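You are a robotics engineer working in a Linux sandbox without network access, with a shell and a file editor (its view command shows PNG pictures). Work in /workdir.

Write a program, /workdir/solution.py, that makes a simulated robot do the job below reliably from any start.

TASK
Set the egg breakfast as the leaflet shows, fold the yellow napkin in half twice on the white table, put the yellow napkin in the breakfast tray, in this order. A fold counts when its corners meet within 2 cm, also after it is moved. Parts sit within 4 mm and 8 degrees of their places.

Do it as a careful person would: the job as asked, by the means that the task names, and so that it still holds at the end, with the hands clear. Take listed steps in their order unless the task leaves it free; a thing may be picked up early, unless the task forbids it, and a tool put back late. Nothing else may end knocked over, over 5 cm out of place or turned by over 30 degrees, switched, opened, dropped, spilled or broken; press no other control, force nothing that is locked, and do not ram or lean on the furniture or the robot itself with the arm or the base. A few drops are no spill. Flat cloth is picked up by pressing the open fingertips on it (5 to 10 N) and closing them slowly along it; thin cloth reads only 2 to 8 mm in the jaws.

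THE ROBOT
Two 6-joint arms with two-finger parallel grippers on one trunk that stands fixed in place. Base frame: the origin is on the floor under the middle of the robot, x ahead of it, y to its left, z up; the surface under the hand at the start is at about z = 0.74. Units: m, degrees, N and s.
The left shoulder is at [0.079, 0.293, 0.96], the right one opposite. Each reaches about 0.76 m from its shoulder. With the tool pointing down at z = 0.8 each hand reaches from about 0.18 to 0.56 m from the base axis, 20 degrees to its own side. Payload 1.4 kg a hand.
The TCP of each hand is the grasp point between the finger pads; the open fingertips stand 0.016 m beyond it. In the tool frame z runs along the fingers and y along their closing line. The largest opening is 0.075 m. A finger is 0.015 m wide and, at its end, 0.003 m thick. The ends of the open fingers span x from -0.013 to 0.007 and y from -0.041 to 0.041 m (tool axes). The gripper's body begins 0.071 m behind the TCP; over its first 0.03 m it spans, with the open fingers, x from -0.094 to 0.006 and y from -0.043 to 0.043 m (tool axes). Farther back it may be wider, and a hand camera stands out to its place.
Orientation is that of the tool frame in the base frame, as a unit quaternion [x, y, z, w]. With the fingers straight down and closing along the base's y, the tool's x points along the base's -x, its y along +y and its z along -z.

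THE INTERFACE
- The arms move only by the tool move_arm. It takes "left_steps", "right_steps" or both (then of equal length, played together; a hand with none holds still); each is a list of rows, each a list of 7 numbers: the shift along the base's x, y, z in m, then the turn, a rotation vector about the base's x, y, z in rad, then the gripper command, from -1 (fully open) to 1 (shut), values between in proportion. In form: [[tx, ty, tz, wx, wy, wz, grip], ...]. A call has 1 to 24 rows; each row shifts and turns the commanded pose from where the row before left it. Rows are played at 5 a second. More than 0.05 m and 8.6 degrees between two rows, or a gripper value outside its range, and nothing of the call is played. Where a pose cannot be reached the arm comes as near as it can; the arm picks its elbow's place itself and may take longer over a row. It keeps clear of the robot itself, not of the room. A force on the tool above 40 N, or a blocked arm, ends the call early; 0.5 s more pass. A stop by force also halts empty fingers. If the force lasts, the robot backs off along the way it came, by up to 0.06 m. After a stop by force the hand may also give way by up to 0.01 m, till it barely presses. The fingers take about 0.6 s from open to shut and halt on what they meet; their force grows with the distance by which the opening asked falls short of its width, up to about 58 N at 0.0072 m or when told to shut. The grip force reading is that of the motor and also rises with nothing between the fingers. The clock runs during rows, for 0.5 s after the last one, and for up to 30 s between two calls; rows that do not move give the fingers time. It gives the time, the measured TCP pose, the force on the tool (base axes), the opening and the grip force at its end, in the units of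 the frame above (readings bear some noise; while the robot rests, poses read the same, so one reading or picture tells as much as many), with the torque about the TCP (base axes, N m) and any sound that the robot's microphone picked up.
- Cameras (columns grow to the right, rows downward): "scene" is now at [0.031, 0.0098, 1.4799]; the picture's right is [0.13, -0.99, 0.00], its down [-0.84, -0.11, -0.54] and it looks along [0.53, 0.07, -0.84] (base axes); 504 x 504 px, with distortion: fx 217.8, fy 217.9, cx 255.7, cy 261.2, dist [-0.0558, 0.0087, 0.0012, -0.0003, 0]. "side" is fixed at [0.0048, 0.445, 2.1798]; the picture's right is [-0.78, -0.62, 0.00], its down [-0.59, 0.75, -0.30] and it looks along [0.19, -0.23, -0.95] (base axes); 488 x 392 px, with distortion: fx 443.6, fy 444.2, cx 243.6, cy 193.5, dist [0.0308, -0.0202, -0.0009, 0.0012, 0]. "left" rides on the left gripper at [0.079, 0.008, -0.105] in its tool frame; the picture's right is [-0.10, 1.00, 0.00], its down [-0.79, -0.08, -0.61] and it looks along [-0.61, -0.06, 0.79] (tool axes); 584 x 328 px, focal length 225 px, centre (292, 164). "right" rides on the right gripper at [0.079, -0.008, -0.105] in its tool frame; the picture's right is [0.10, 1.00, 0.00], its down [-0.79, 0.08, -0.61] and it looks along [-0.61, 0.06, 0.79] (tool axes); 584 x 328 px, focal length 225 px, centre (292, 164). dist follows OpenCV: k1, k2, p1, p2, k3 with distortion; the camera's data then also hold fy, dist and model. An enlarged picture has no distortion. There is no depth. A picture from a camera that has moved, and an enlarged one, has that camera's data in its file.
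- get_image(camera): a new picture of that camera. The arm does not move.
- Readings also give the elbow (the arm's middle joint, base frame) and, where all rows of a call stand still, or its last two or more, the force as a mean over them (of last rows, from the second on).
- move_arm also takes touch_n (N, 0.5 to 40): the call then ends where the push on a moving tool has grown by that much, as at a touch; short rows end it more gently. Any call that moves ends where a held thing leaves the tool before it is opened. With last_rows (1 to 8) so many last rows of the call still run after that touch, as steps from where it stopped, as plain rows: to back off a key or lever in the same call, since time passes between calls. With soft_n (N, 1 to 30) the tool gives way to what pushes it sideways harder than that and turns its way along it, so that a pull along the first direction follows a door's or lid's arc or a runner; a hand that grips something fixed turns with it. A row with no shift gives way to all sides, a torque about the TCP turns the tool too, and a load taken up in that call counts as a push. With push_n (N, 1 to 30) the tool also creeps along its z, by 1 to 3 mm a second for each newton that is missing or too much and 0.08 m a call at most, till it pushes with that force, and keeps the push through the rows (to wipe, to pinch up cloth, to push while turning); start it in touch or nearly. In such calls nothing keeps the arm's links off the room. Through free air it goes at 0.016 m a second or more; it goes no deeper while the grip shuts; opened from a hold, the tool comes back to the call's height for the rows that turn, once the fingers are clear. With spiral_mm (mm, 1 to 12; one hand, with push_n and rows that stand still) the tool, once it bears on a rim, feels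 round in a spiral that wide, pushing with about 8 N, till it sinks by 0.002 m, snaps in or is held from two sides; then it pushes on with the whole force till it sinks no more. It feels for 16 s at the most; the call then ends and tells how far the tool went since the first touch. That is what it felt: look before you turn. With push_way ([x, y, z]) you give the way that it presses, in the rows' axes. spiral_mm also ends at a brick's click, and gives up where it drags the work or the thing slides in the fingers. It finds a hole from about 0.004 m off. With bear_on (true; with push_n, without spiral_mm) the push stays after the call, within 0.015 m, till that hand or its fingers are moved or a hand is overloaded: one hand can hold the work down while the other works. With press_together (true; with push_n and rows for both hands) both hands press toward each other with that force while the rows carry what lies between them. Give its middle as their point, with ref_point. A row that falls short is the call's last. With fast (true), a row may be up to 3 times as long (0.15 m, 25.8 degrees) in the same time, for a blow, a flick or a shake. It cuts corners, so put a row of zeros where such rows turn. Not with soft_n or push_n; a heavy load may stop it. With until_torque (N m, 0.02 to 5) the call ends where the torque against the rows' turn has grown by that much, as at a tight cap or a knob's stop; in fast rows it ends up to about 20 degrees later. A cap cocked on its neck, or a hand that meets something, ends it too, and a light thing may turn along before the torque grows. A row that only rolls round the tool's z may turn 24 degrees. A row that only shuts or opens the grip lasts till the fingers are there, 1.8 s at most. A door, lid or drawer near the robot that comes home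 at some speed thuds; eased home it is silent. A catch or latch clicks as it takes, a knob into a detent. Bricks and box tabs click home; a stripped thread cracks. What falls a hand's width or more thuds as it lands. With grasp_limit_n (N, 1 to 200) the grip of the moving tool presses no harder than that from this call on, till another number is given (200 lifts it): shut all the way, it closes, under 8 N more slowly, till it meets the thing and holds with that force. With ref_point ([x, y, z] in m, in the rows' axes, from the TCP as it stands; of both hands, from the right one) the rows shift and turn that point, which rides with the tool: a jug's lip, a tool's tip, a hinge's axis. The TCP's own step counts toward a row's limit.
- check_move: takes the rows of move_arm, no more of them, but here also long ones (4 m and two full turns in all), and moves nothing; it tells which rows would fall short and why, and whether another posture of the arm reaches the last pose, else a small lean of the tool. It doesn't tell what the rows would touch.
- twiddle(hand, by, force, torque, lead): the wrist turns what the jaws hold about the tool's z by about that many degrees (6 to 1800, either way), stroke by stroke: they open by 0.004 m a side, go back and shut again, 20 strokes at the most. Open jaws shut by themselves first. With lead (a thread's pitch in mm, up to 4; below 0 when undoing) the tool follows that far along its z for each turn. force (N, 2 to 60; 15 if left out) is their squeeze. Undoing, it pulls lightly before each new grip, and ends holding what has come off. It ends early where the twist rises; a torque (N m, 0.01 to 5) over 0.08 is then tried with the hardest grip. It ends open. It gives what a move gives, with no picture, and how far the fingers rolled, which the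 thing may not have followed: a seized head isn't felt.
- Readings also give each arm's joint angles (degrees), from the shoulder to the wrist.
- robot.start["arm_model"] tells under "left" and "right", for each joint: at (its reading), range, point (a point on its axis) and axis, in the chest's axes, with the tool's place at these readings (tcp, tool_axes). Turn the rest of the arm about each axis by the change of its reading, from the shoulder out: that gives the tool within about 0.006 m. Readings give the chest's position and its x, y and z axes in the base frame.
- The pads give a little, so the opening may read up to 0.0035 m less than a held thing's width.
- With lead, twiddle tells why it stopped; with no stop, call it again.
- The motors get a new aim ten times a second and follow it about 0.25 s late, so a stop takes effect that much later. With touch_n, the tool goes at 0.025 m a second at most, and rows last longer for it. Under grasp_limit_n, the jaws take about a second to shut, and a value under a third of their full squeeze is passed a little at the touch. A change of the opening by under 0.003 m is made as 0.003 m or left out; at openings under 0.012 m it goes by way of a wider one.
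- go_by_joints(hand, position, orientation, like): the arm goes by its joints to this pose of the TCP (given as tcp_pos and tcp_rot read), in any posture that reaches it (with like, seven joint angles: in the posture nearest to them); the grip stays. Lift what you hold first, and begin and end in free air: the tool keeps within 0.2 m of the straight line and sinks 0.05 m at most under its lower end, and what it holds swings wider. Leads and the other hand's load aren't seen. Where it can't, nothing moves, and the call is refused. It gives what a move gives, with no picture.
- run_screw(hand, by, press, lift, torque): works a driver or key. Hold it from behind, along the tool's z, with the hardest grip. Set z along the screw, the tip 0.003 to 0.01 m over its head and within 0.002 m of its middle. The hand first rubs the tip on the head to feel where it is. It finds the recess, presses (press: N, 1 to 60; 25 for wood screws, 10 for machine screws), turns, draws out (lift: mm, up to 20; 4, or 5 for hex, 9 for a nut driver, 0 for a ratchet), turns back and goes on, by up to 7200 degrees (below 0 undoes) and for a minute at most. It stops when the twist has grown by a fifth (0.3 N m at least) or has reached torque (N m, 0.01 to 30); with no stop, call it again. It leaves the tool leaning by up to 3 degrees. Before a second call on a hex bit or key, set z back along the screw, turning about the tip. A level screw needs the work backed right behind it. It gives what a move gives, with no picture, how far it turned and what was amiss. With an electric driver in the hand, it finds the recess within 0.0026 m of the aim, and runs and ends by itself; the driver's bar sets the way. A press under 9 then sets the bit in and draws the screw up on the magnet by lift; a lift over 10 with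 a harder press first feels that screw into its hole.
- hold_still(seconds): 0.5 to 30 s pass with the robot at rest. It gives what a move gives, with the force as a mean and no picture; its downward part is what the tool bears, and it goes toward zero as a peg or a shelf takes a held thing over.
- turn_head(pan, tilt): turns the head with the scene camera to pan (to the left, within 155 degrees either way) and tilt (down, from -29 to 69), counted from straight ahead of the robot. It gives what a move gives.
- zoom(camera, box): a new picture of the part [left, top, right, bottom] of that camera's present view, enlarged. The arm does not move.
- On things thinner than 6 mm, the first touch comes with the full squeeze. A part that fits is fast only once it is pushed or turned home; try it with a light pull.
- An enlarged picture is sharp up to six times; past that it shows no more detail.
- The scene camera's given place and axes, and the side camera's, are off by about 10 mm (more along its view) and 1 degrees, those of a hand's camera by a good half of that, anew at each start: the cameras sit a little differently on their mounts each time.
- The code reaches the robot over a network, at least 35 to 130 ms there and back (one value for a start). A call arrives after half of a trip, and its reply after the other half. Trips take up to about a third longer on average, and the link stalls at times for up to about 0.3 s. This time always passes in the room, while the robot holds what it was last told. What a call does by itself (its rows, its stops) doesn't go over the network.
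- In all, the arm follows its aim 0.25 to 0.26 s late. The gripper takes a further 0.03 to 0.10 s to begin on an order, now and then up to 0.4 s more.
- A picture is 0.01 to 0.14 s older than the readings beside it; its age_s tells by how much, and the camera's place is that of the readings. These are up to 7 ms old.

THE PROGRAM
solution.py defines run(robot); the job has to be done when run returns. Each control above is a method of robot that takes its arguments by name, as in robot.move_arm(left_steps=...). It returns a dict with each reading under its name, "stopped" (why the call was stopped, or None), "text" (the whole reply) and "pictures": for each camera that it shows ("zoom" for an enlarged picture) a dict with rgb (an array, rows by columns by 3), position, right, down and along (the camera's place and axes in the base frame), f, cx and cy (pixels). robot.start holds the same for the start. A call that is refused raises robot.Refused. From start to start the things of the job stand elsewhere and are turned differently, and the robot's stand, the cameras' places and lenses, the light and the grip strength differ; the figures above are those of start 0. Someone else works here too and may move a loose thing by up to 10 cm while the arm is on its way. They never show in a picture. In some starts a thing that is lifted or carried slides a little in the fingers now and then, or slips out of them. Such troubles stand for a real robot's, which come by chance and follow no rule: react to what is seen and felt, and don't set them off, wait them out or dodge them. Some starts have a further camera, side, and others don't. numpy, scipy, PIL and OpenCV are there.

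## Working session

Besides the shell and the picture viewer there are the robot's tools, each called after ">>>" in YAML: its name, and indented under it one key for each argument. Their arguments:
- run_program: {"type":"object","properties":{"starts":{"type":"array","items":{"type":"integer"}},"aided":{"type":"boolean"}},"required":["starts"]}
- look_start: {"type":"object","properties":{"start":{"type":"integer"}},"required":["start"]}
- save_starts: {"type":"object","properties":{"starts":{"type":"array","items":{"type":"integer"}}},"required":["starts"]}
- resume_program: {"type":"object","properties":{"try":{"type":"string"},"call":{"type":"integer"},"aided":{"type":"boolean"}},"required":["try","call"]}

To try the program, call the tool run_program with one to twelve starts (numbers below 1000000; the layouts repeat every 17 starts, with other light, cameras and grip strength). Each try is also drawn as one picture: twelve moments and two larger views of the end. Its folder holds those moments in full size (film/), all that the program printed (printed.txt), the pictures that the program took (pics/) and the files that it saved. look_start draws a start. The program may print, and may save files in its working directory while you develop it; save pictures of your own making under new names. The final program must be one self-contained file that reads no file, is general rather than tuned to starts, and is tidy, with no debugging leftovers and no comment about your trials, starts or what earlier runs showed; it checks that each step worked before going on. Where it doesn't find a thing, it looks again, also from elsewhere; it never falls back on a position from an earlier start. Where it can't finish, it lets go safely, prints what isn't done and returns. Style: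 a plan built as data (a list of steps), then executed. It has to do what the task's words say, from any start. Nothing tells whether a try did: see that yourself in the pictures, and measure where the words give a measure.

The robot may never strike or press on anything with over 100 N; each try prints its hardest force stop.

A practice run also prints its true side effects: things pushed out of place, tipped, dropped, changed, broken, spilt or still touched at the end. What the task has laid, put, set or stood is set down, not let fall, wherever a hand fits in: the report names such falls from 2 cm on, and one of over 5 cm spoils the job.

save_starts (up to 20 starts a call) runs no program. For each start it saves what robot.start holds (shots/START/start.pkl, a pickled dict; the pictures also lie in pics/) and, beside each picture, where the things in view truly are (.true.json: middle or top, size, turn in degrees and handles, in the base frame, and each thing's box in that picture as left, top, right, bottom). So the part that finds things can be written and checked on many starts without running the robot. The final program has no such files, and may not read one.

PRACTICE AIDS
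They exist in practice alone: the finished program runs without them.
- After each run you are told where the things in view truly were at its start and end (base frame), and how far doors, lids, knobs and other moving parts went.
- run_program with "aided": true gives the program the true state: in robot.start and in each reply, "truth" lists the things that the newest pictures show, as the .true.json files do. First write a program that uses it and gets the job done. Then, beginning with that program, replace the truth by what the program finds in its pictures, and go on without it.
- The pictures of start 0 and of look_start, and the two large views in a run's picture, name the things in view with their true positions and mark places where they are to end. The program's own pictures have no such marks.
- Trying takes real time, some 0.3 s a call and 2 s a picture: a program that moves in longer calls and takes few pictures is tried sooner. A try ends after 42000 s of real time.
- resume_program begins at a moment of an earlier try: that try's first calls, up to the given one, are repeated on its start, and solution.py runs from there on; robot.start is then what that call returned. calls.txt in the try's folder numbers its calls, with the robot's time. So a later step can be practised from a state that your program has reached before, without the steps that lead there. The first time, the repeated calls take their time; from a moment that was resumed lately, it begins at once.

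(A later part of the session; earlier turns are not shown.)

```bash
cd /workdir; cat src/p9c_folder.py
```

```text
# ---------------------------------------------------------------- folding the napkin

def swerve(levers, paths):
    """How far the flat napkin turns as a fingertip draws it along each of some paths.

    Points are complex numbers, and the levers run from the napkin's middle to the fingertip.
    """
    turns, gyration = 0, 0.135
    for step in np.diff(paths, axis=0):
        turns = turns + (np.conj(levers * np.exp(1j * turns)) * step).imag / (gyration ** 2 + np.abs(levers) ** 2)
    return turns


def complex_of(point):
    return point[0] + 1j * point[1]


class Bite:
    """How a corner is drawn over the table's left edge and gripped there (mm).

    These are the cloth's thickness, how far the corner juts out, and how far from the near hem the fingers take it.
    The drawing finger, which points that far below level (degrees), presses `ahead` of the near hem and `inward` along it.
    """

    def __init__(self, thickness, overhang, tail, ahead, inward, pitch=32, gain=1.0):
        self.thickness, self.overhang, self.tail = thickness * MM, overhang * MM, tail * MM
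        self.ahead, self.inward, self.pitch, self.gain = ahead * MM, inward * MM, pitch, gain

    def spot(self, corner, along):
        return on_table(corner + self.ahead * np.cross(along, Z) - self.inward * along, self.thickness)


SHEET, STRIP, PACKET = Bite(2, 25, 21, 60, 52, gain=1.07), Bite(4, 26, 26, 55, 50), Bite(8, 34, 12, 48, 48, pitch=40)


class Folder:
    """Folds the napkin and lays it in the tray.

    Cloth is taken by its faces: the left hand grips what has been drawn over the table's left edge, and the right hand
    grips the hem that the left hand has raised.  Corners are counted anticlockwise from the far right one.
    """
    SAIL = unit([0.145, 0.11, 0.275])

    def __init__(self, cell):
        self.cell, self.body, self.belief, self.hands = cell, cell.body, cell.belief, Hands(cell)
        self.left, self.right = self.body.arms
        self.width, self.length, self.yaw = 0.0, 0.0, 90 * DEG

    # ---- seeing

    def outline(self, arm=None, height=MM, around=None):
        """The napkin as a hand or, with no arm, the head sees it; the head looks to the left of the tray by default."""
        if arm:
            return Outline(self.belief.look(arm, around), self.cell.whites[arm.side], height)
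        y = self.belief.tray[1, 3]
        picture = self.belief.look(None, box(0.18, 0.75, y + 0.08, y + 0.62) if around is None else around)
        for arm in self.body.arms:
            for centre, radius in zip(*arm.spheres(arm.pose, arm.gap)):
                picture.block(np.tile(centre, (3, 1)), radius * picture.scale(centre))
        return Outline(picture, self.cell.whites['scene'], height)

    def survey(self, height=MM, yaw=0.0):
        """The napkin's outline and corners, seen with the arms out of the way, and with the head turned if need be."""
        self.cell.park(*self.body.arms)
        for pan in (None, 25, 0):
            if pan is not None:
                self.body.turn_head(pan, 57)
            with suppress(Trouble):
                outline = self.outline(None, height, None if pan is None else box(0.18, 0.8, -0.3, 0.65))
                return outline, outline.square(yaw)
        raise Trouble('the napkin is not to be seen')

    def measure(self):
        """The corners of the flat napkin, of which the tray may hide the first."""
        corners = self.survey()[1]
        corners[0] = corners[1] + corners[3] - corners[2]
        width, length = map(norm, sides(corners))
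        if abs(norm(corners[2] - corners[0]) - norm(corners[3] - corners[1])) > 0.06 or min(width, length) < 0.3:
            raise Trouble('the napkin does not lie flat')
        self.width, self.length = max(self.width, width), max(self.length, length)
        return corners

    def strip(self):
        return self.folded(self.width, self.length / 2, 2 * MM)

    def packet(self):
        return self.folded(self.width / 2, self.length / 2, 3 * MM, self.yaw)

    def folded(self, width, length, height, yaw=0.0):
        """The corners of the napkin, which should have been folded to about this size."""
        corners = self.survey(height, yaw)[1]
        if np.abs(np.linalg.norm(sides(corners), axis=1) - [width, length]).max() > 0.045:
            raise Trouble('the fold has not come out square')
        return corners

    def corner(self, arm, near, ways, reach, height=2 * MM):
        """A corner on the table as a hand or the head sees it, or where it is expected if it is hidden."""
        with suppress(Trouble):
            return on_table(self.outline(arm, height).corner(near, ways, reach))
        return near

    def jutting(self, near, along, bite):
        """The corner by the table's edge as if it didn't droop, seen from the left hand straight above the edge."""
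        arm, edge = self.left, self.cell.left
        above = on_table(near) + np.array([36 - 90 * max(along[0], 0), -14, 57]) * MM
        self.cell.travel({arm: self.hands.posture(arm, above, slanted(-47, 40), (15, 25, 10))}, {arm: 0})
        outline = self.outline(arm, bite.thickness / 2)
        (x, y), close = outline.points[:, :2].T, outline.around(near, 0.07)
        hem = outline.outermost(close & (np.abs(y - min(edge, near[1]) + 13 * MM) < 9 * MM), np.cross(Z, along))
        tip = outline.outermost(close & (np.abs(x - hem[0] - 0.02) < 0.02), Y)
        return on_table(hem + along * (tip[1] + 0.08 * max(tip[1] - edge, 0) - hem[1]) / along[1])

    def holds(self, arm):
        return 0.3 * MM < arm.gap < 14 * MM

    def insist(self, *arms):
        if not all(map(self.holds, arms)):
            raise Trouble('the napkin has slipped out')

    # ---- moving it over the table

    def free(self):
        """Draws the napkin out from under the tray if that stands on it, while the right hand lifts the tray's rim."""
        for _ in range(3):
            corners = self.measure()
            hem = corners[0] + np.linspace(0, 1, 30)[:, None] * (corners[3] - corners[0])
            gap = (np.abs(apply(inv(self.belief.tray), hem)[:, :2]) - TRAY.HALF).max(1).min()
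            if gap > 3 * MM:
                return
            rim, spot = self.lift_rim(), on_table(corners.mean(0) + 0.11 * Y, SHEET.thickness)
            try:
                self.haul([spot, spot + (18 * MM - gap) * Y])
            finally:
                self.lower_rim(rim)
            self.cell.find_tray()
        raise Trouble('the tray stands on the napkin')

    def lift_rim(self):
        """Tips the tray a little by its left wall.  Returns the tool's pose for setting it down."""
        arm, tray, opening = self.right, self.belief.tray, 35 * MM
        out = tray[:3, 0] * np.sign(tray[1, 0])
        ahead = np.cross(out, Z)
        rim = tray[:3, 3] + (TRAY.HALF[0] - TRAY.WALL / 2) * out - 0.01 * ahead + 11 * MM * Z
        T = self.hands.posture(arm, rim, pointing(heading(ahead), 20 * DEG), (5, 40, 2), [0.06 * Z], opening=opening, room=2 * MM)
        self.cell.travel({arm: shifted(T, 0.06 * Z)}, {arm: opening})
        self.body.move({arm: arm.line(shifted(T, 0.025 * Z), 0.07)}, rest=1)
        self.body.settle({arm: arm.target}, MM, 2)
        self.body.move({arm: arm.line(T, 0.05)}, rest=1)
        self.body.grip(arm, 0, 4)
        self.body.grip(arm, 0, 2)
        if abs(arm.gap - TRAY.WALL) < 6 * MM:
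            tipped = nudge(np.r_[0, 0, 0, 3.6 * DEG * ahead], tray[:3, 3] - TRAY.HALF[0] * out) @ T
            self.body.move({arm: arm.line(tipped, 0.04)}, rest=2, free=False, pushes=[2 * Z])
        return T

    def lower_rim(self, T):
        arm = self.right
        self.body.move({arm: arm.line(T, 0.04)}, rest=1, free=False)
        self.body.grip(arm, 35 * MM, 3)
        self.body.move({arm: arm.line(shifted(T, 0.06 * Z), 0.07)}, free=False)
        self.cell.park(*self.body.arms)

    def haul(self, points):
        wish = pointing(heading(points[len(points) // 2] - self.left.base))
        self.hands.drag(self.left, points, wish, (25, 15, 60), 7)

    @property
    def nearest(self):
        """How near to the robot the left hand can grip at the table's edge."""
        return 0.345 if self.cell.left < 0.388 else 0.325

    @property
    def tray_side(self):
        """How far to the left the tray reaches."""
        return apply(self.belief.tray, TRAY.HALF[0] * np.array([X, -X]))[:, 1].max()

    def bring(self):
        """Draws the flat napkin to where both hands can take its near hem.  Returns its corners."""
        for attempt in range(4):
            corners = self.measure()
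            spot = complex_of(SHEET.spot(corners[2], unit(sides(corners)[0])))
            path = spot + np.linspace(0, 1j, 12) * (self.cell.left + SHEET.overhang - corners[2, 1]) / SHEET.gain
            later = path[-1] + (complex_of(corners.T) - spot) * np.exp(1j * swerve(spot - complex_of(corners.mean(0)), path))
            misses = [(self.nearest - later[2].real) / (6 * MM), (0.316 - later[3].real) / (6 * MM), (later[2].real - 0.38) / 0.02,
                      abs(np.angle(later[1] - later[2]) + 3 * DEG) / (7 * DEG)]
            course = self.course(corners)
            if max(misses) < 1 + 0.8 * attempt or norm(course[-1] - course[0]) < 8 * MM:
                return corners
            self.haul(course)
        raise Trouble('the napkin cannot be brought within reach')

    def course(self, corners):
        """The fingertip's way that brings the flat napkin beside the table's edge, and turns it square as it trails."""
        corner, left, far = map(complex_of, (corners[2], *sides(corners)))
        u, v, bulge = (grid.ravel() for grid in np.meshgrid(*[np.linspace(0.1, 0.9, 12)] * 2, np.linspace(-0.16, 0.16, 5)))
        spots, levers = corner - u * left + v * far, (0.5 - u) * left + (v - 0.5) * far
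        goal = np.clip(corner.real, self.nearest, 0.36) + 1j * (self.cell.left - 0.02)
        shares, turns = np.linspace(0, 1, 25)[:, None], 4 * DEG - np.angle(far)
        for _ in range(2):
            ways = goal + (spots - corner) * np.exp(1j * turns) - spots
            paths = spots + shares * ways * (1 + 4j * bulge * (1 - shares))
            turns = swerve(levers, paths)
        lacks = [np.abs(turns + np.angle(far) - 4 * DEG) / (4 * DEG), np.abs(bulge) / 0.12,
                 (paths.imag.max(0) - self.cell.left + 0.023) / 0.002, (max(self.cell.near + 0.03, 0.265) - paths.real.min(0)) / 0.005,
                 (0.07 - (np.conj(levers) * ways).real / np.abs(ways)) / 0.05,
                 (np.abs(paths - complex_of(self.left.base)).max(0) - 0.5) / 0.04]
        best = paths[::4, (np.maximum(lacks, 0) ** 2).sum(0).argmin()]
        return [np.array([point.real, point.imag, TABLE + SHEET.thickness]) for point in best]

    # ---- taking it at the table's edge

    def by_edge(self, x):
        """Gives the open left hand's pose at the table's edge, for a height of the lower fingertip and a share of the way out."""
        point, out = np.array([x, self.cell.left + 9 * MM, TABLE + 6 * MM]), np.array([-0.03, 0.05, 0])
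        R = self.hands.posture(self.left, point, slanted(-47, 27), (15, 25, 10), [out - 0.015 * Z, out + 0.06 * Z], opening=OPEN)[:3, :3]
        return lambda height, share=0.0: opened(held_at(on_table(point + share * out, height), R, END), OPEN)

    def reach_under(self, at, height):
        """Brings the open left hand down beside the table, and near to its edge."""
        arm = self.left
        self.cell.travel({arm: at(0.03, 1)}, {arm: OPEN})
        self.body.move(through({arm: [arm.target, at(height, 1), at(height, 0.4)]}, 0.08), rest=1)
        self.body.settle({arm: arm.target}, 2 * MM, 1)

    def find_edges(self):
        """Sees where the table ends beside the napkin, and has the left hand feel exactly where that is."""
        outline, corners = self.survey()
        start, white = on_table(corners[2] + 0.02 * X - 0.02 * Y), self.cell.whites['scene']
        self.cell.left = table_edge(outline.picture, white, start, Y, 0.35 * X)
        self.cell.near = -table_edge(outline.picture, white, start, -X, -0.35 * Y)
        self.cell.backdrop.pose[0, 3] = max(self.cell.backdrop.pose[0, 3], corners[:, 0].max() + 0.02)
        arm, at = self.left, self.by_edge(self.nearest + 0.035)
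        self.reach_under(at, -0.02)
        spot = self.hands.touch(arm, at(-0.02), Y, self.cell.left, 3, 8 * MM)
        felt = apply(arm.pose, spot)[1]
        self.cell.left = np.clip(self.cell.left, felt - 15 * MM, felt + 5 * MM)
        self.belief.feel(arm, spot, Y, self.cell.left)
        self.body.move(through({arm: [arm.pose, at(-0.02, 1), at(0.03, 1)]}, 0.08), free=False)

    def present(self, corner, along, bite):
        """Draws the cloth until a corner juts over the table's edge, and returns where that corner is.

        The near hem runs `along` to the corner.
        """
        for attempt in range(5):
            lack = self.cell.left + bite.overhang - corner[1]
            if abs(lack) > (4 + attempt) * MM:
                spot = bite.spot(corner, along)
                points = [spot, spot + lack / bite.gain * Y]
                corner = corner + bite.gain * self.hands.drag(self.left, points, slanted(-48, bite.pitch), (15, 25, 10), 4.5)
            elif attempt:
                return corner
            corner = self.jutting(corner, along, bite)
        raise Trouble("the napkin cannot be drawn over the table's edge")

    def grip(self, corner, bite):
        """Raises the lower finger under the jutting cloth, and shuts the upper one on it.  Tells whether that holds it."""
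        arm, at, low = self.left, self.by_edge(corner[0] + bite.tail), -bite.overhang - 8 * MM
        self.reach_under(at, low)
        for gap in np.array([5, 10, 15]) * MM:
            under = against(at(low), OPEN, Y, self.cell.left + gap)
            up = shifted(under, (6 * MM - low) * Z)
            self.body.move({arm: arm.line(under, 0.05) + [under] + arm.line(up, 0.05, under)}, rest=1, free=False)
            if up[2, 3] - arm.pose[2, 3] < 14 * MM:
                openings, shut = np.linspace(OPEN, 0, 7), opened(shifted(up, 2 * MM * Z), -OPEN)
                self.body.move({arm: [opened(shut, opening) for opening in openings[1:]]}, {arm: openings}, rest=3, free=False)
                if self.holds(arm):
                    return True
                break
        self.body.grip(arm, 0.05, 2)
        self.hands.draw({arm: [0.03 * Y, 0.045 * Y + 0.08 * Z]})
        return False

    def take(self, find, bite):
        """Takes the cloth with the left hand by the third of the corners that `find` gives.  Returns where they all lay then."""
        for _ in range(3):
            corners = on_table(find())
            with suppress(Trouble):
                corner = self.present(corners[2], unit(corners[2] - corners[3]), bite)
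                if self.grip(corner, bite):
                    return corners + corner - corners[2]
        raise Trouble('the napkin cannot be gripped')

    # ---- the first fold
< truncated lines 287-334 >
....045 * X + 0.03 * Y, STRIP.thickness)

        def wish(ahead, turned):
            return rot((36 + 109 * turned) * DEG * ahead) @ slanted(-45, 0), (15, 20, 25)

        touched, q = self.hands.probe(arm, spot, *wish(X, 1))
        corner, other = self.take(self.strip, STRIP)[2:]
        other = self.corner(None, other, (-X, -Y), 0.06)
        along, start = unit(corner - other), on_table(fingertips(arm.pose))
        ahead = np.cross(along, Z)
        hold = (start - corner) @ ahead * ahead - (start - corner) @ along * along
        span = norm(other + hold - start)
        self.belief.feel(arm, touched, Z, spot[2], q)

        def key(back, height, turned):
            return {arm: (other + hold + (back - 2 * MM) * along + height * Z, *wish(ahead, turned))}

        def sight(reach):
            return self.corner(arm, other, (-ahead, -along), reach, 3 * MM)

        other = other + 2 * MM * ahead - 5 * MM * along
        way = [key(0.97 * span, 0.04, 0.1), key(0.78 * span, 0.112, 0.3), key(0.48 * span, 0.172, 0.55)]
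        for _ in range(2):
            self.hands.glide(way + [key(0.085, 0.158, 0.68), key(0.046, 0.123, 0.8)], 0.085, rest=1)
            self.insist(arm)
            other = sight(0.04)
            self.hands.glide([key(0.02, 0.074, 0.95)], 0.07, rest=1)
            other = sight(0.035)
            self.hands.glide([key(0.006, 0.04, 1)], 0.06, rest=1)
            before, other = other, sight(0.03)
            if norm(other - before) < 7 * MM:
                break
            other = other + (other - before) / 2
            way = [key(0.025, 0.08, 0.95), key(0.05, 0.13, 0.8)]
        self.hands.glide([key(0.001, 0.026, 1), key(0, 0.016, 1)], 0.04, rest=1)
        room = np.clip((other[1] - self.tray_side - 0.01) / 0.04, 0, 1)
        out = unit(-room * along - (1 - 0.65 * room) * ahead)
        self.body.play({arm: [arm.aim] * 3}, {arm: [12 * MM]})
        self.hands.draw({arm: [0.01 * out + 0.004 * Z, 0.046 * out + 0.008 * Z, 0.052 * out + 0.06 * Z]})
        Corner(self, self.packet()[2], unit(ahead + along)).tidy()

    # ---- into the tray

    def turn_packet(self):
        """Turns the packet until its loose corners point over the table's edge.  Returns its corners, those third."""
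        goal = -20 * DEG
        for attempt in range(4):
            corners = self.packet()
            lack = goal - heading(corners[0] - corners[2]) - 45 * DEG
            if abs(lack) < (15 + 5 * attempt) * DEG:
                return corners
            middle, lever = on_table(corners.mean(0), PACKET.thickness), unit(corners[2] - corners[0])
            self.hands.wheel(self.left, middle + 0.055 * lever, middle - 0.082 * lever, lack)
            self.yaw = goal
        raise Trouble('the folded napkin cannot be turned')

    def put_in_tray(self):
        """Lifts the packet by its four loose corners, and lays it on the tray's bed from the opposite corner on."""
        corners, arm, tray = self.take(self.turn_packet, PACKET), self.left, self.belief.tray
        start, way, diagonal = fingertips(arm.target), unit(corners[0] - corners[2]), np.hypot(self.width, self.length) / 2
        hang, skew = diagonal - (start - corners[2]) @ way, wrap(heading(arm.target[:3, 2]) - heading(way)) / DEG
        across = level(wrap(4 * heading(tray[:3, 0])) / 4 - 45 * DEG)
        far = apply(tray, TRAY.BED) + (diagonal / 2 + 0.004) * across

        def key(point, way, pitch=45):
            return {arm: (point, rot(heading(way) * Z) @ rot(pitch * DEG * Y) @ slanted(skew, 0), (40, 12, 15))}

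        def over(back, height, pitch=45):
            return key(far - back * across + height * Z, across, pitch)

        self.hands.glide([key(start + out * way + up * Z, way, pitch) for out, up, pitch in
                          ((0.005, 0.04, 32), (0.04, 0.125, 42), (0.1, hang + 0.005, 45), (0.12, hang + 0.05, 45))], 0.09, rest=2)
        self.insist(arm)
        back = next((back for back in np.arange(0.004, 0.07, 0.005) if arm.margin(held_at(
            far - back * across + (hang + 0.03) * Z, slanted(heading(far - arm.base) / DEG, 12), END)) > 6 * DEG), 0.07)
        halfway = on_table((start + 0.12 * way + far - back * across) / 2, hang + 0.055)
        self.hands.glide([key(halfway, way + across), over(back, hang + 0.03)], 0.12, rest=3)
        self.hands.glide([over(back, hang - 0.005), over(max(back + 0.025, 0.042), hang - 0.035), over(0.102, hang - 0.095),
                          over(hang - 0.06, 0.07, 38), over(hang - 0.026, 0.04, 31), over(hang - 0.015, 0.026, 28)], 0.06, rest=1)
        self.insist(arm)
        self.body.move({arm: [opened(arm.target, opening * MM) for opening in (4, 8, 8)]}, {arm: [18 * MM]}, free=False)
        self.hands.draw({arm: [-0.012 * across + 0.006 * Z, -0.03 * across + 0.016 * Z, -0.04 * across + 0.07 * Z]})
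        Corner(self, far - (diagonal - 0.012) * across, across, TRAY.FLOOR).tidy(11 * MM)

    def check_tray(self):
        """Looks whether the folded napkin lies within the tray's bed."""
        self.cell.park(*self.body.arms)
        tray = self.belief.tray
        outline = self.outline(None, 0.015, apply(tray, box(-0.17, 0.17, -0.22, 0.15, 0, 0.02)))
        if np.abs(apply(inv(tray), outline.points) - TRAY.BED)[:, :2].max() > TRAY.HALF[0] + 0.015:
            raise Trouble('the napkin does not lie within the tray')

    def let_go(self):
        """Lowers what the hands still hold to the table, lets go of it and clears the hands away."""
        arms = [arm for arm in self.body.arms if arm.opening == 0 and self.holds(arm)]
        with suppress(Trouble):
            if arms:
                self.hands.draw({arm: [min(0, TABLE + 0.03 - fingertips(arm.target)[2]) * Z] for arm in arms})
                self.hands.open(arms, 0.03)
                self.hands.draw({arm: [0.06 * Z - 0.04 * arm.target[:3, 2]] for arm in arms})
        self.cell.park(*self.body.arms)


class Drape:
    """The first fold, from when both hands hold the near hem, each some way in from its corner.

    Places count from the middle of the lane's near end: `ahead` along it, and `left` across it.
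    """

    SLACK = 0.03

    def __init__(self, folder, insets, tail):
        self.folder, self.hands, self.insets = folder, folder.hands, insets
        self.arms = left, right = folder.body.arms
        self.tails = {left: tail + 9 * MM, right: 24 * MM}
        edge, tray = folder.cell.left, folder.tray_side
        self.yaw, self.back = (4 * DEG, 0.068) if edge > 0.448 else (0.0, 0.088)
        self.ahead, self.left = level(self.yaw), level(self.yaw + np.pi / 2)
        middle = np.array([0.365, np.clip(tray + folder.width / 2 + 0.04, edge - 0.195, edge - 0.178), TABLE])
        self.corners = {arm: middle + arm.sign * folder.width / 2 * self.left for arm in self.arms}
        self.hem = unit(fingertips(left.target) - fingertips(right.target))
        self.skew = np.arcsin(self.hem @ right.target[:3, 2]) / DEG + 4

    def key(self, ahead, height, pitches, landing=False):
        """The held corners that far ahead of the lower ones and above them, with the hands pitched down by so many degrees."""
        left, right = self.arms
        wishes = {left: (rot(pitches[0] * DEG * Y) @ slanted(-48, 27), (15, 20, 25)),
                  right: (rot(pitches[1] * DEG * Y) @ slanted(self.skew, 0), (45, 6, 20))}
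        return {arm: (self.corners[arm] + (ahead + self.tails[arm]) * self.ahead
                      + (height + (0.03 - self.tails[arm]) / 2) * Z
                      - arm.sign * (self.insets[arm] - (1 + 3.5 * landing) * MM) * self.left, rot(self.yaw * Z) @ wish, leeway)
                for arm, (wish, leeway) in wishes.items()}

    def hang(self, height):
        """Lifts the napkin clear of the table, keeping the hem just slack."""
        left, right = self.arms
        top = self.key(-self.back, height, (36, 25))
        starts, ends = (np.array(points) for points in ([fingertips(arm.target) for arm in self.arms], [top[arm][0] for arm in self.arms]))
        keys = []
        for share, up in ((0.12, 0.16), (0.35, 0.42), (0.6, 0.68), (0.82, 0.88)):
            hem = rot(share * between(self.hem, self.left)) @ self.hem
            middle = starts.mean(0) + [share * up, share, up] * (ends - starts).mean(0)
            half = ((1 - share) * norm(starts[0] - starts[1]) + share * norm(ends[0] - ends[1]) - 6 * MM) / 2
            ahead = unit(np.cross(hem, Z))
            frame = np.c_[ahead, hem, np.cross(ahead, hem)] @ rot((90 - 65 * share) * DEG * Y)
            keys.append({left: (middle + half * hem, blend(left.target, pose(rotation=top[left][1]), share)[:3, :3], top[left][2]),
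                         right: (middle - half * hem, frame @ slanted(self.skew, 0), top[right][2])})
        self.hands.glide(keys + [top], 0.11, rest=3)
        self.folder.insist(*self.arms)

    def see_inset(self, arm):
        """Sees how far the hanging napkin sticks out beside the fingers, on their camera's side."""
        with suppress(Trouble):
            x, y, _ = self.folder.outline(arm).in_tool(arm.pose, 12 * MM).T
            seen = x[(np.abs(y - 2 * MM) < 0.01) & (x < 0.1)].max(initial=0) - 6 * MM
            self.insets[arm] = np.clip(seen, self.insets[arm] - 0.012, self.insets[arm] + 0.012)

    def see_hem(self):
        """Sees where the lower corners have come to lie.  The right arm may hide its own."""
        left, right = self.arms
        with suppress(Trouble):
            outline = self.folder.outline(None, 2 * MM)
            self.corners[left] = on_table(outline.corner(self.corners[left], (-self.ahead, self.left), 0.07))
            self.corners[right] = on_table(outline.hem_end(self.corners[left], -self.folder.width * self.left, -self.ahead))
            seen = on_table(outline.corner(self.corners[right], (-self.ahead, -self.left), 0.04))
            if (seen - self.corners[right]) @ self.left < 0.016:
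                self.corners[right] = seen

    def sight(self, reach):
        """Has each hand see the corner under it."""
        for arm in self.arms:
            self.corners[arm] = self.folder.corner(arm, self.corners[arm], (-self.ahead, arm.sign * self.left), reach, 3 * MM)

    def fold(self):
        (left, right), key, glide = self.arms, self.key, self.hands.glide
        hang = self.folder.length - 0.02
        self.hang(hang + 0.02)
        self.see_inset(right)
        glide([key(0.015 - self.back, hang - 0.008, (36, 25)), key(0.02, hang - 0.026, (40, 25)),
               key(0.07, hang - 0.052, (40, 23)), key(0.11, hang - 0.082, (40, 20)), key(0.143, 0.22, (40, 18))], 0.08)
        self.see_hem()
        glide([key(self.folder.length / 2 - 0.022, 0.18, (40, 15))], 0.07)
        self.see_hem()
        s = self.SLACK
        glide([key(0.102 + 0.6 * s, 0.168 - 0.3 * s, (36, 15)), key(0.037 + s, 0.114, (25, 22)), key(0.012 + 0.93 * s, 0.07, (14, 28))], 0.07, rest=1)
        self.folder.insist(*self.arms)
        self.sight(0.045)
        glide([key(0.004 + 0.65 * s, 0.043, (4, 31), True)], 0.05, rest=1)
        self.sight(0.02)
        glide([key(0.3 * s, 0.024, (0, 31), True), key(0, 0.015, (0, 31), True)], 0.04, rest=1)
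        self.release()

    def release(self):
        """Draws the fingers out from the corners."""
        left, right = self.arms
        for arm, up in ((right, 0.011), (left, 0.008)):
            self.hands.open([arm], 18 * MM)
            out = -unit(flat(arm.target[:3, 2]))
            self.hands.draw({arm: [0.034 * out + up * Z, 0.048 * out + 2 * up * Z, 0.052 * out + 0.06 * Z]})


class Corner:
    """Loose corners of the folded napkin that lie on one another, on a floor at some height, and the hand that evens them."""
    SPAN = 28 * MM

    def __init__(self, folder, tip, inward, floor=0.0):
        self.folder, self.hands, self.cell = folder, folder.hands, folder.cell
        self.tip, self.inward, self.floor = on_table(tip, floor), inward, floor
        self.arm, self.other = sorted(folder.body.arms, key=lambda arm: norm(arm.base - tip))

    def tidy(self, allowed=6 * MM):
        """Strokes the layers flat, and draws the top one on for as long as it falls short of the others by more than is allowed."""
        self.cell.park(self.other)
        with suppress(Trouble):
            self.smooth()
            for _ in range(4):
                shortfalls = self.shortfalls()
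                hem = int(shortfalls[1][0] > shortfalls[0][0])
                if shortfalls[hem][0] < allowed:
                    break
                self.draw_on(hem, *shortfalls[hem])

    def look(self, reach=0.025):
        outline = self.folder.outline(self.arm, self.floor + 2 * MM)
        self.tip = outline.corner(self.tip, [rot(turn * DEG * Z) @ -self.inward for turn in (45, -45)], reach)
        return outline

    def shortfalls(self):
        return self.look().shortfalls(self.tip, self.inward)

    def hover(self, point, wish, leeway, opening=0.0):
        """Brings the hand over a point, and returns its pose there on the floor."""
        arm, needs = self.arm, dict(opening=opening, room=4 * MM)
        T = self.hands.posture(arm, on_table(point, self.floor), wish, leeway, [0.06 * Z], **needs)
        if self.hands.crowding(arm, T, **needs) > 4 or norm(rotvec(wish.T @ T[:3, :3]) / np.radians(leeway)) > 2.5:
            raise Trouble("the napkin's corner is out of reach")
        self.cell.travel({arm: shifted(T, 0.06 * Z)}, {arm: opening})
        return T

    def smooth(self):
        """Strokes the layers flat, from within."""
        arm = self.arm
        T = self.hover(self.tip + 0.03 * self.inward, pointing(heading(self.tip - arm.base)), (12, 12, 60))
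        self.look(0.045)
        T = held_at(self.tip + 0.016 * self.inward + MM * Z, T[:3, :3], END)
        self.folder.body.move(through({arm: [arm.target, shifted(T, 0.035 * self.inward + 0.03 * Z), shifted(T, 0.012 * Z)]}, 0.06), free=False)
        try:
            self.hands.touch(arm, T, Z, fingertips(T)[2], 3)
        finally:
            self.hands.rise(arm)

    def draw_on(self, hem, lack, spot, way):
        """Draws the top layer towards a hem with one fingertip, while the other pins the layers that show there."""
        arm, opening = self.arm, min(lack, 0.02) + self.SPAN
        wish = max((pointing(heading(side * np.cross(Z, way))) for side in (1, -1)), key=lambda R: R[:, 0] @ (arm.base - spot))
        T = self.hover(spot + (opening / 2 + 4.5 * MM) * way, rot(3 * DEG * np.cross(way, Z)) @ wish, (3, 8, 8), opening)
        again, seen, _ = self.shortfalls()[hem]
        if again > lack / 2:
            travel = min((lack + again) / 2, 0.018) + 3 * MM
            openings = np.linspace(opening, opening - travel, 1 + round(travel / 0.005))[1:]
            try:
                self.hands.press(arm, shifted(T, flat(seen - spot)), 6)
                self.folder.body.play({arm: [arm.aim] * (len(openings) + 3)}, {arm: openings})
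            finally:
                self.hands.rise(arm)
```

```bash
cd /workdir; sed -n 283,337p src/p9c_folder.py; cat src/p9a_napkin_sight.py
```

```text
                    return corners + corner - corners[2]
        raise Trouble('the napkin cannot be gripped')

    # ---- the first fold

    def fold_once(self):
        """Hangs the napkin from its near corners, lays its free half out towards the robot, and brings the held half back on it."""
        corner, other = self.take(self.bring, SHEET)[2:]
        other = self.corner(None, other, (-X, -Y), 0.08)
        along, hold = unit(corner - other), flat(fingertips(self.left.pose) - corner)
        insets, tail = {self.left: -hold @ along}, hold @ np.cross(along, Z)
        self.raise_hem(other, insets[self.left])
        insets[self.right] = self.straddle(other)
        Drape(self, insets, tail).fold()
        corners = self.strip()
        left, ahead = map(unit, sides(corners))
        Corner(self, corners[2], unit(ahead - left)).tidy()
        Corner(self, corners[3], unit(ahead + left)).tidy()

    def raise_hem(self, corner, inset):
        """Lifts the left hand until the near hem rises steeply from its other corner."""
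        arm, start = self.left, fingertips(self.left.pose)
        way = corner + (max(self.width, self.length) - inset) * self.SAIL - start
        self.hands.glide([{arm: (start + [across, across, up] * way, slanted(-48, 27 + 28 * up), (15, 20, 25))}
                          for across, up in ((0.06, 0.25), (0.4, 0.7), (1, 1))], 0.09, rest=2)
        self.insist(arm)

    def straddle(self, corner):
        """Grips the rising hem with the right hand, and returns about how far from its corner."""
        arm, opening, wish = self.right, 0.07, slanted(heading(self.SAIL) / DEG + 3, 36, 0)
        for up in np.array([42, 58, 74]) * MM:
            self.cell.park(arm)
            corner = self.corner(None, corner, (level(-140 * DEG),), 0.06)
            point = corner + np.array([8.2, 29.5, 33]) * MM + (up - 45 * MM) * self.SAIL + 13 * MM * wish[:, 2]
            T = self.hands.posture(arm, point, wish, (10, 10, 8), [-0.05 * wish[:, 2]], opening=opening)
            before = shifted(T, -0.05 * T[:3, 2])
            with suppress(Trouble):
                self.cell.travel({arm: before}, {arm: opening})
                self.body.settle({arm: before}, 1.5 * MM, 2)
                self.body.move({arm: arm.line(T, 0.05)}, rest=1, free=False)
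                self.body.play({arm: [arm.aim] * 6}, {arm: [0.05, 0.03, 0.015, 0]}, grasp_limit_n=200)
                if self.holds(arm):
                    return up - 5 * MM
                self.body.grip(arm, opening, 2)
                self.body.move({arm: arm.line(before, 0.06)}, free=False)
        raise Trouble("the napkin's second corner cannot be gripped")

    # ---- the second fold

    def fold_again(self):
        """Turns the strip's left end over, and lays it on the right end."""
        arm, spot = self.left, on_table(self.strip()[3] + 0.045 * X + 0.03 * Y, STRIP.thickness)

        def wish(ahead, turned):
            return rot((36 + 109 * turned) * DEG * ahead) @ slanted(-45, 0), (15, 20, 25)

# ---------------------------------------------------------------- seeing the napkin and the table's edges

class Outline:
    """The napkin's silhouette in a picture, laid on the level plane at some height over the table.

    Its points are `open` where nothing borders on them that might hide more of the napkin.
    """
    STRIPES = 26.7, 37.2  # mm from the hems

    def __init__(self, picture, white, height):
        mask = (is_yellow(picture.channels - white) & (picture.blocked == 0)).astype(np.uint8)
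        mask = cv2.morphologyEx(mask, cv2.MORPH_OPEN, np.ones((2, 2)))
        mask = cv2.morphologyEx(mask, cv2.MORPH_CLOSE, np.ones((9, 9)))
        contours = cv2.findContours(mask, cv2.RETR_EXTERNAL, cv2.CHAIN_APPROX_NONE)[0]
        least = 150 + 0.05 * max(map(cv2.contourArea, contours), default=0)
        contours = [contour[:, 0] for contour in contours if cv2.contourArea(contour) > least]
        if not contours:
            raise Trouble('the napkin is not to be seen')
        self.picture, self.pixels = picture, np.vstack(contours) - 0.5
        self.points = picture.onto(self.pixels, TABLE + height)
        self.open = picture.shows(self.pixels[:, None] + 4 * np.array([[1, 0], [0, 1], [-1, 0], [0, -1]]), 0).all(1)

    def around(self, point, reach):
        return np.linalg.norm(self.points[:, :2] - point[:2], axis=1) < reach

    def outermost(self, among, way):
        """The point, among some, that lies farthest in a direction."""
        index = np.where(among, self.points @ way, -np.inf).argmax()
        if not (among & self.open)[index]:
            raise Trouble("the napkin's hem is not to be seen")
        return self.points[index]

    def corner(self, near, ways, reach):
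        """The corner that bounds all layers in two directions, within reach of where it is expected."""
        tip = self.outermost(self.around(near, reach), sum(ways))
        offsets = self.points[self.around(tip, 14 * MM)] - tip
        if (offsets @ sum(ways)).max() > 0:
            raise Trouble("the napkin's corner is not where it should be")
        return tip + sum((offsets @ way).max() * way for way in ways)

    def hem_end(self, corner, way, outward):
        """Where the hem ends that runs from a corner about that way, judged by as much of it as is seen."""
        points, along = [corner], unit(way)
        for share in np.arange(0.3, 1, 0.08):
            offsets = self.points - corner - share * way
            with suppress(Trouble):
                points.append(self.outermost((np.abs(offsets @ along) < 6 * MM) & (np.abs(offsets @ outward) < 0.06 * share + 0.01), outward))
        offsets = np.array(points[-5:]) - corner
        return corner + way + outward * (np.polyval(np.polyfit(offsets @ along, offsets @ outward, 1), norm(way)) if len(points) > 2 else 0)

    def square(self, yaw=0.0):
        """The corners of a rectangular outline, anticlockwise from the one on the far right when facing about yaw."""
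        (x, y), _, angle = cv2.minAreaRect(self.points[:, :2].astype(np.float32))
        yaw += wrap(4 * (angle * DEG - yaw)) / 4
        ways = [level(yaw + k * np.pi / 2) for k in range(-1, 4)]
        return np.array([self.corner(np.array([x, y]), pair, 1.0) for pair in zip(ways, ways[1:])])

    def top_corner(self, tip, inward):
        """The top layer's corner near a tip of the outline, and the ways along its hems, both told by its stripes."""
        steps, depth, fits = np.arange(-14, 93) * MM, np.minimum(*np.meshgrid(np.arange(60), np.arange(60))), []
        pattern = detail(sum(np.exp(-((depth - middle) / 2.5) ** 2) for middle in self.STRIPES))
        for turn in np.arange(-24, 25, 4):
            ways = np.array([rot((turn + side) * DEG * Z) @ inward for side in (45, -45)])
            points = lattice(tip + steps[:, None] * ways[0], steps[:, None] * ways[1]).reshape(len(steps), -1, 3)
            pixels = self.picture.project(points)
            pale = np.clip(detail(sample(self.picture.channels, pixels) @ [0, -1, 1]), -0.3, 0.3) * self.picture.shows(pixels)
            scores = cv2.matchTemplate(pale[18:, 18:], pattern[18:, 18:], cv2.TM_CCORR_NORMED)
            fits.append((scores.max(), points[np.unravel_index(scores.argmax(), scores.shape)], ways))
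        score, corner, ways = max(fits, key=first)
        if score < 0.55:
            raise Trouble("the napkin's stripes are not to be seen")
        return corner, ways

    def shortfalls(self, tip, inward):
        """For both hems at a corner: how far the top layer falls short of the rest, a spot on their edge, and the way in from it."""
        corner, ways = self.top_corner(tip, inward)
        offsets, found = self.points[self.open & self.around(tip, 0.05)] - corner, []
        for way, along in (ways, ways[::-1]):
            out, on = -offsets @ way, offsets @ along
            lack = (out - 0.15 * np.maximum(on, 0))[on < 0.025].max(initial=0)
            place = max(on[out > 0.6 * lack].min(initial=0.025), 0) + 7 * MM
            found.append((lack, corner + place * along - out[np.abs(on - place) < 3 * MM].max(initial=0) * way, way))
        return found

    def in_tool(self, T, depth):
        """The outline in the frame of a tool at T, laid on the plane that lies so far along the fingers."""
        eye = apply(inv(T), self.picture.eye)
        rays = np.c_[(self.pixels - self.picture.centre) / self.picture.f, np.ones(len(self.pixels))]
        rays = rays @ (inv(T) @ self.picture.pose)[:3, :3].T
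        return eye + rays * (depth - eye[2]) / rays[:, 2:]


def detail(image):
    image = image.astype(np.float32)
    return image - cv2.GaussianBlur(image, (0, 0), 4)


def sides(corners):
    """The ways along a rectangle's near hem to the left and along its left hem away from the robot, at full length."""
    return (corners[1] + corners[2] - corners[0] - corners[3]) / 2, (corners[0] + corners[1] - corners[2] - corners[3]) / 2


def table_edge(picture, white, start, way, along):
    """How far along `way` the white table ends, looking from the line that runs `along` from a point on it."""
    steps = np.arange(-0.02, 0.25, 0.5 * MM)
    points = lattice(start + np.linspace(0, 1, 80)[:, None] * along, steps[:, None] * way)
    pixels = picture.project(points).reshape(80, -1, 2)
    tint = cv2.GaussianBlur(sample(picture.channels, pixels) - white, (0, 0), 2)
    drop = (tint[:, :-8, 0] - tint[:, 8:, 0]) * picture.shows(pixels[:, 8:]) * (tint[:, :-8, 1] < 0.3) * (tint[:, 8:, 1] < 0.4)
    drop = np.clip(drop, -0.4, 0.4).mean(0)
    begin = np.argmax(drop >= min(0.12, drop.max()))
    return float(start @ way + steps[4 + begin + drop[begin:begin + 16].argmax()])
```

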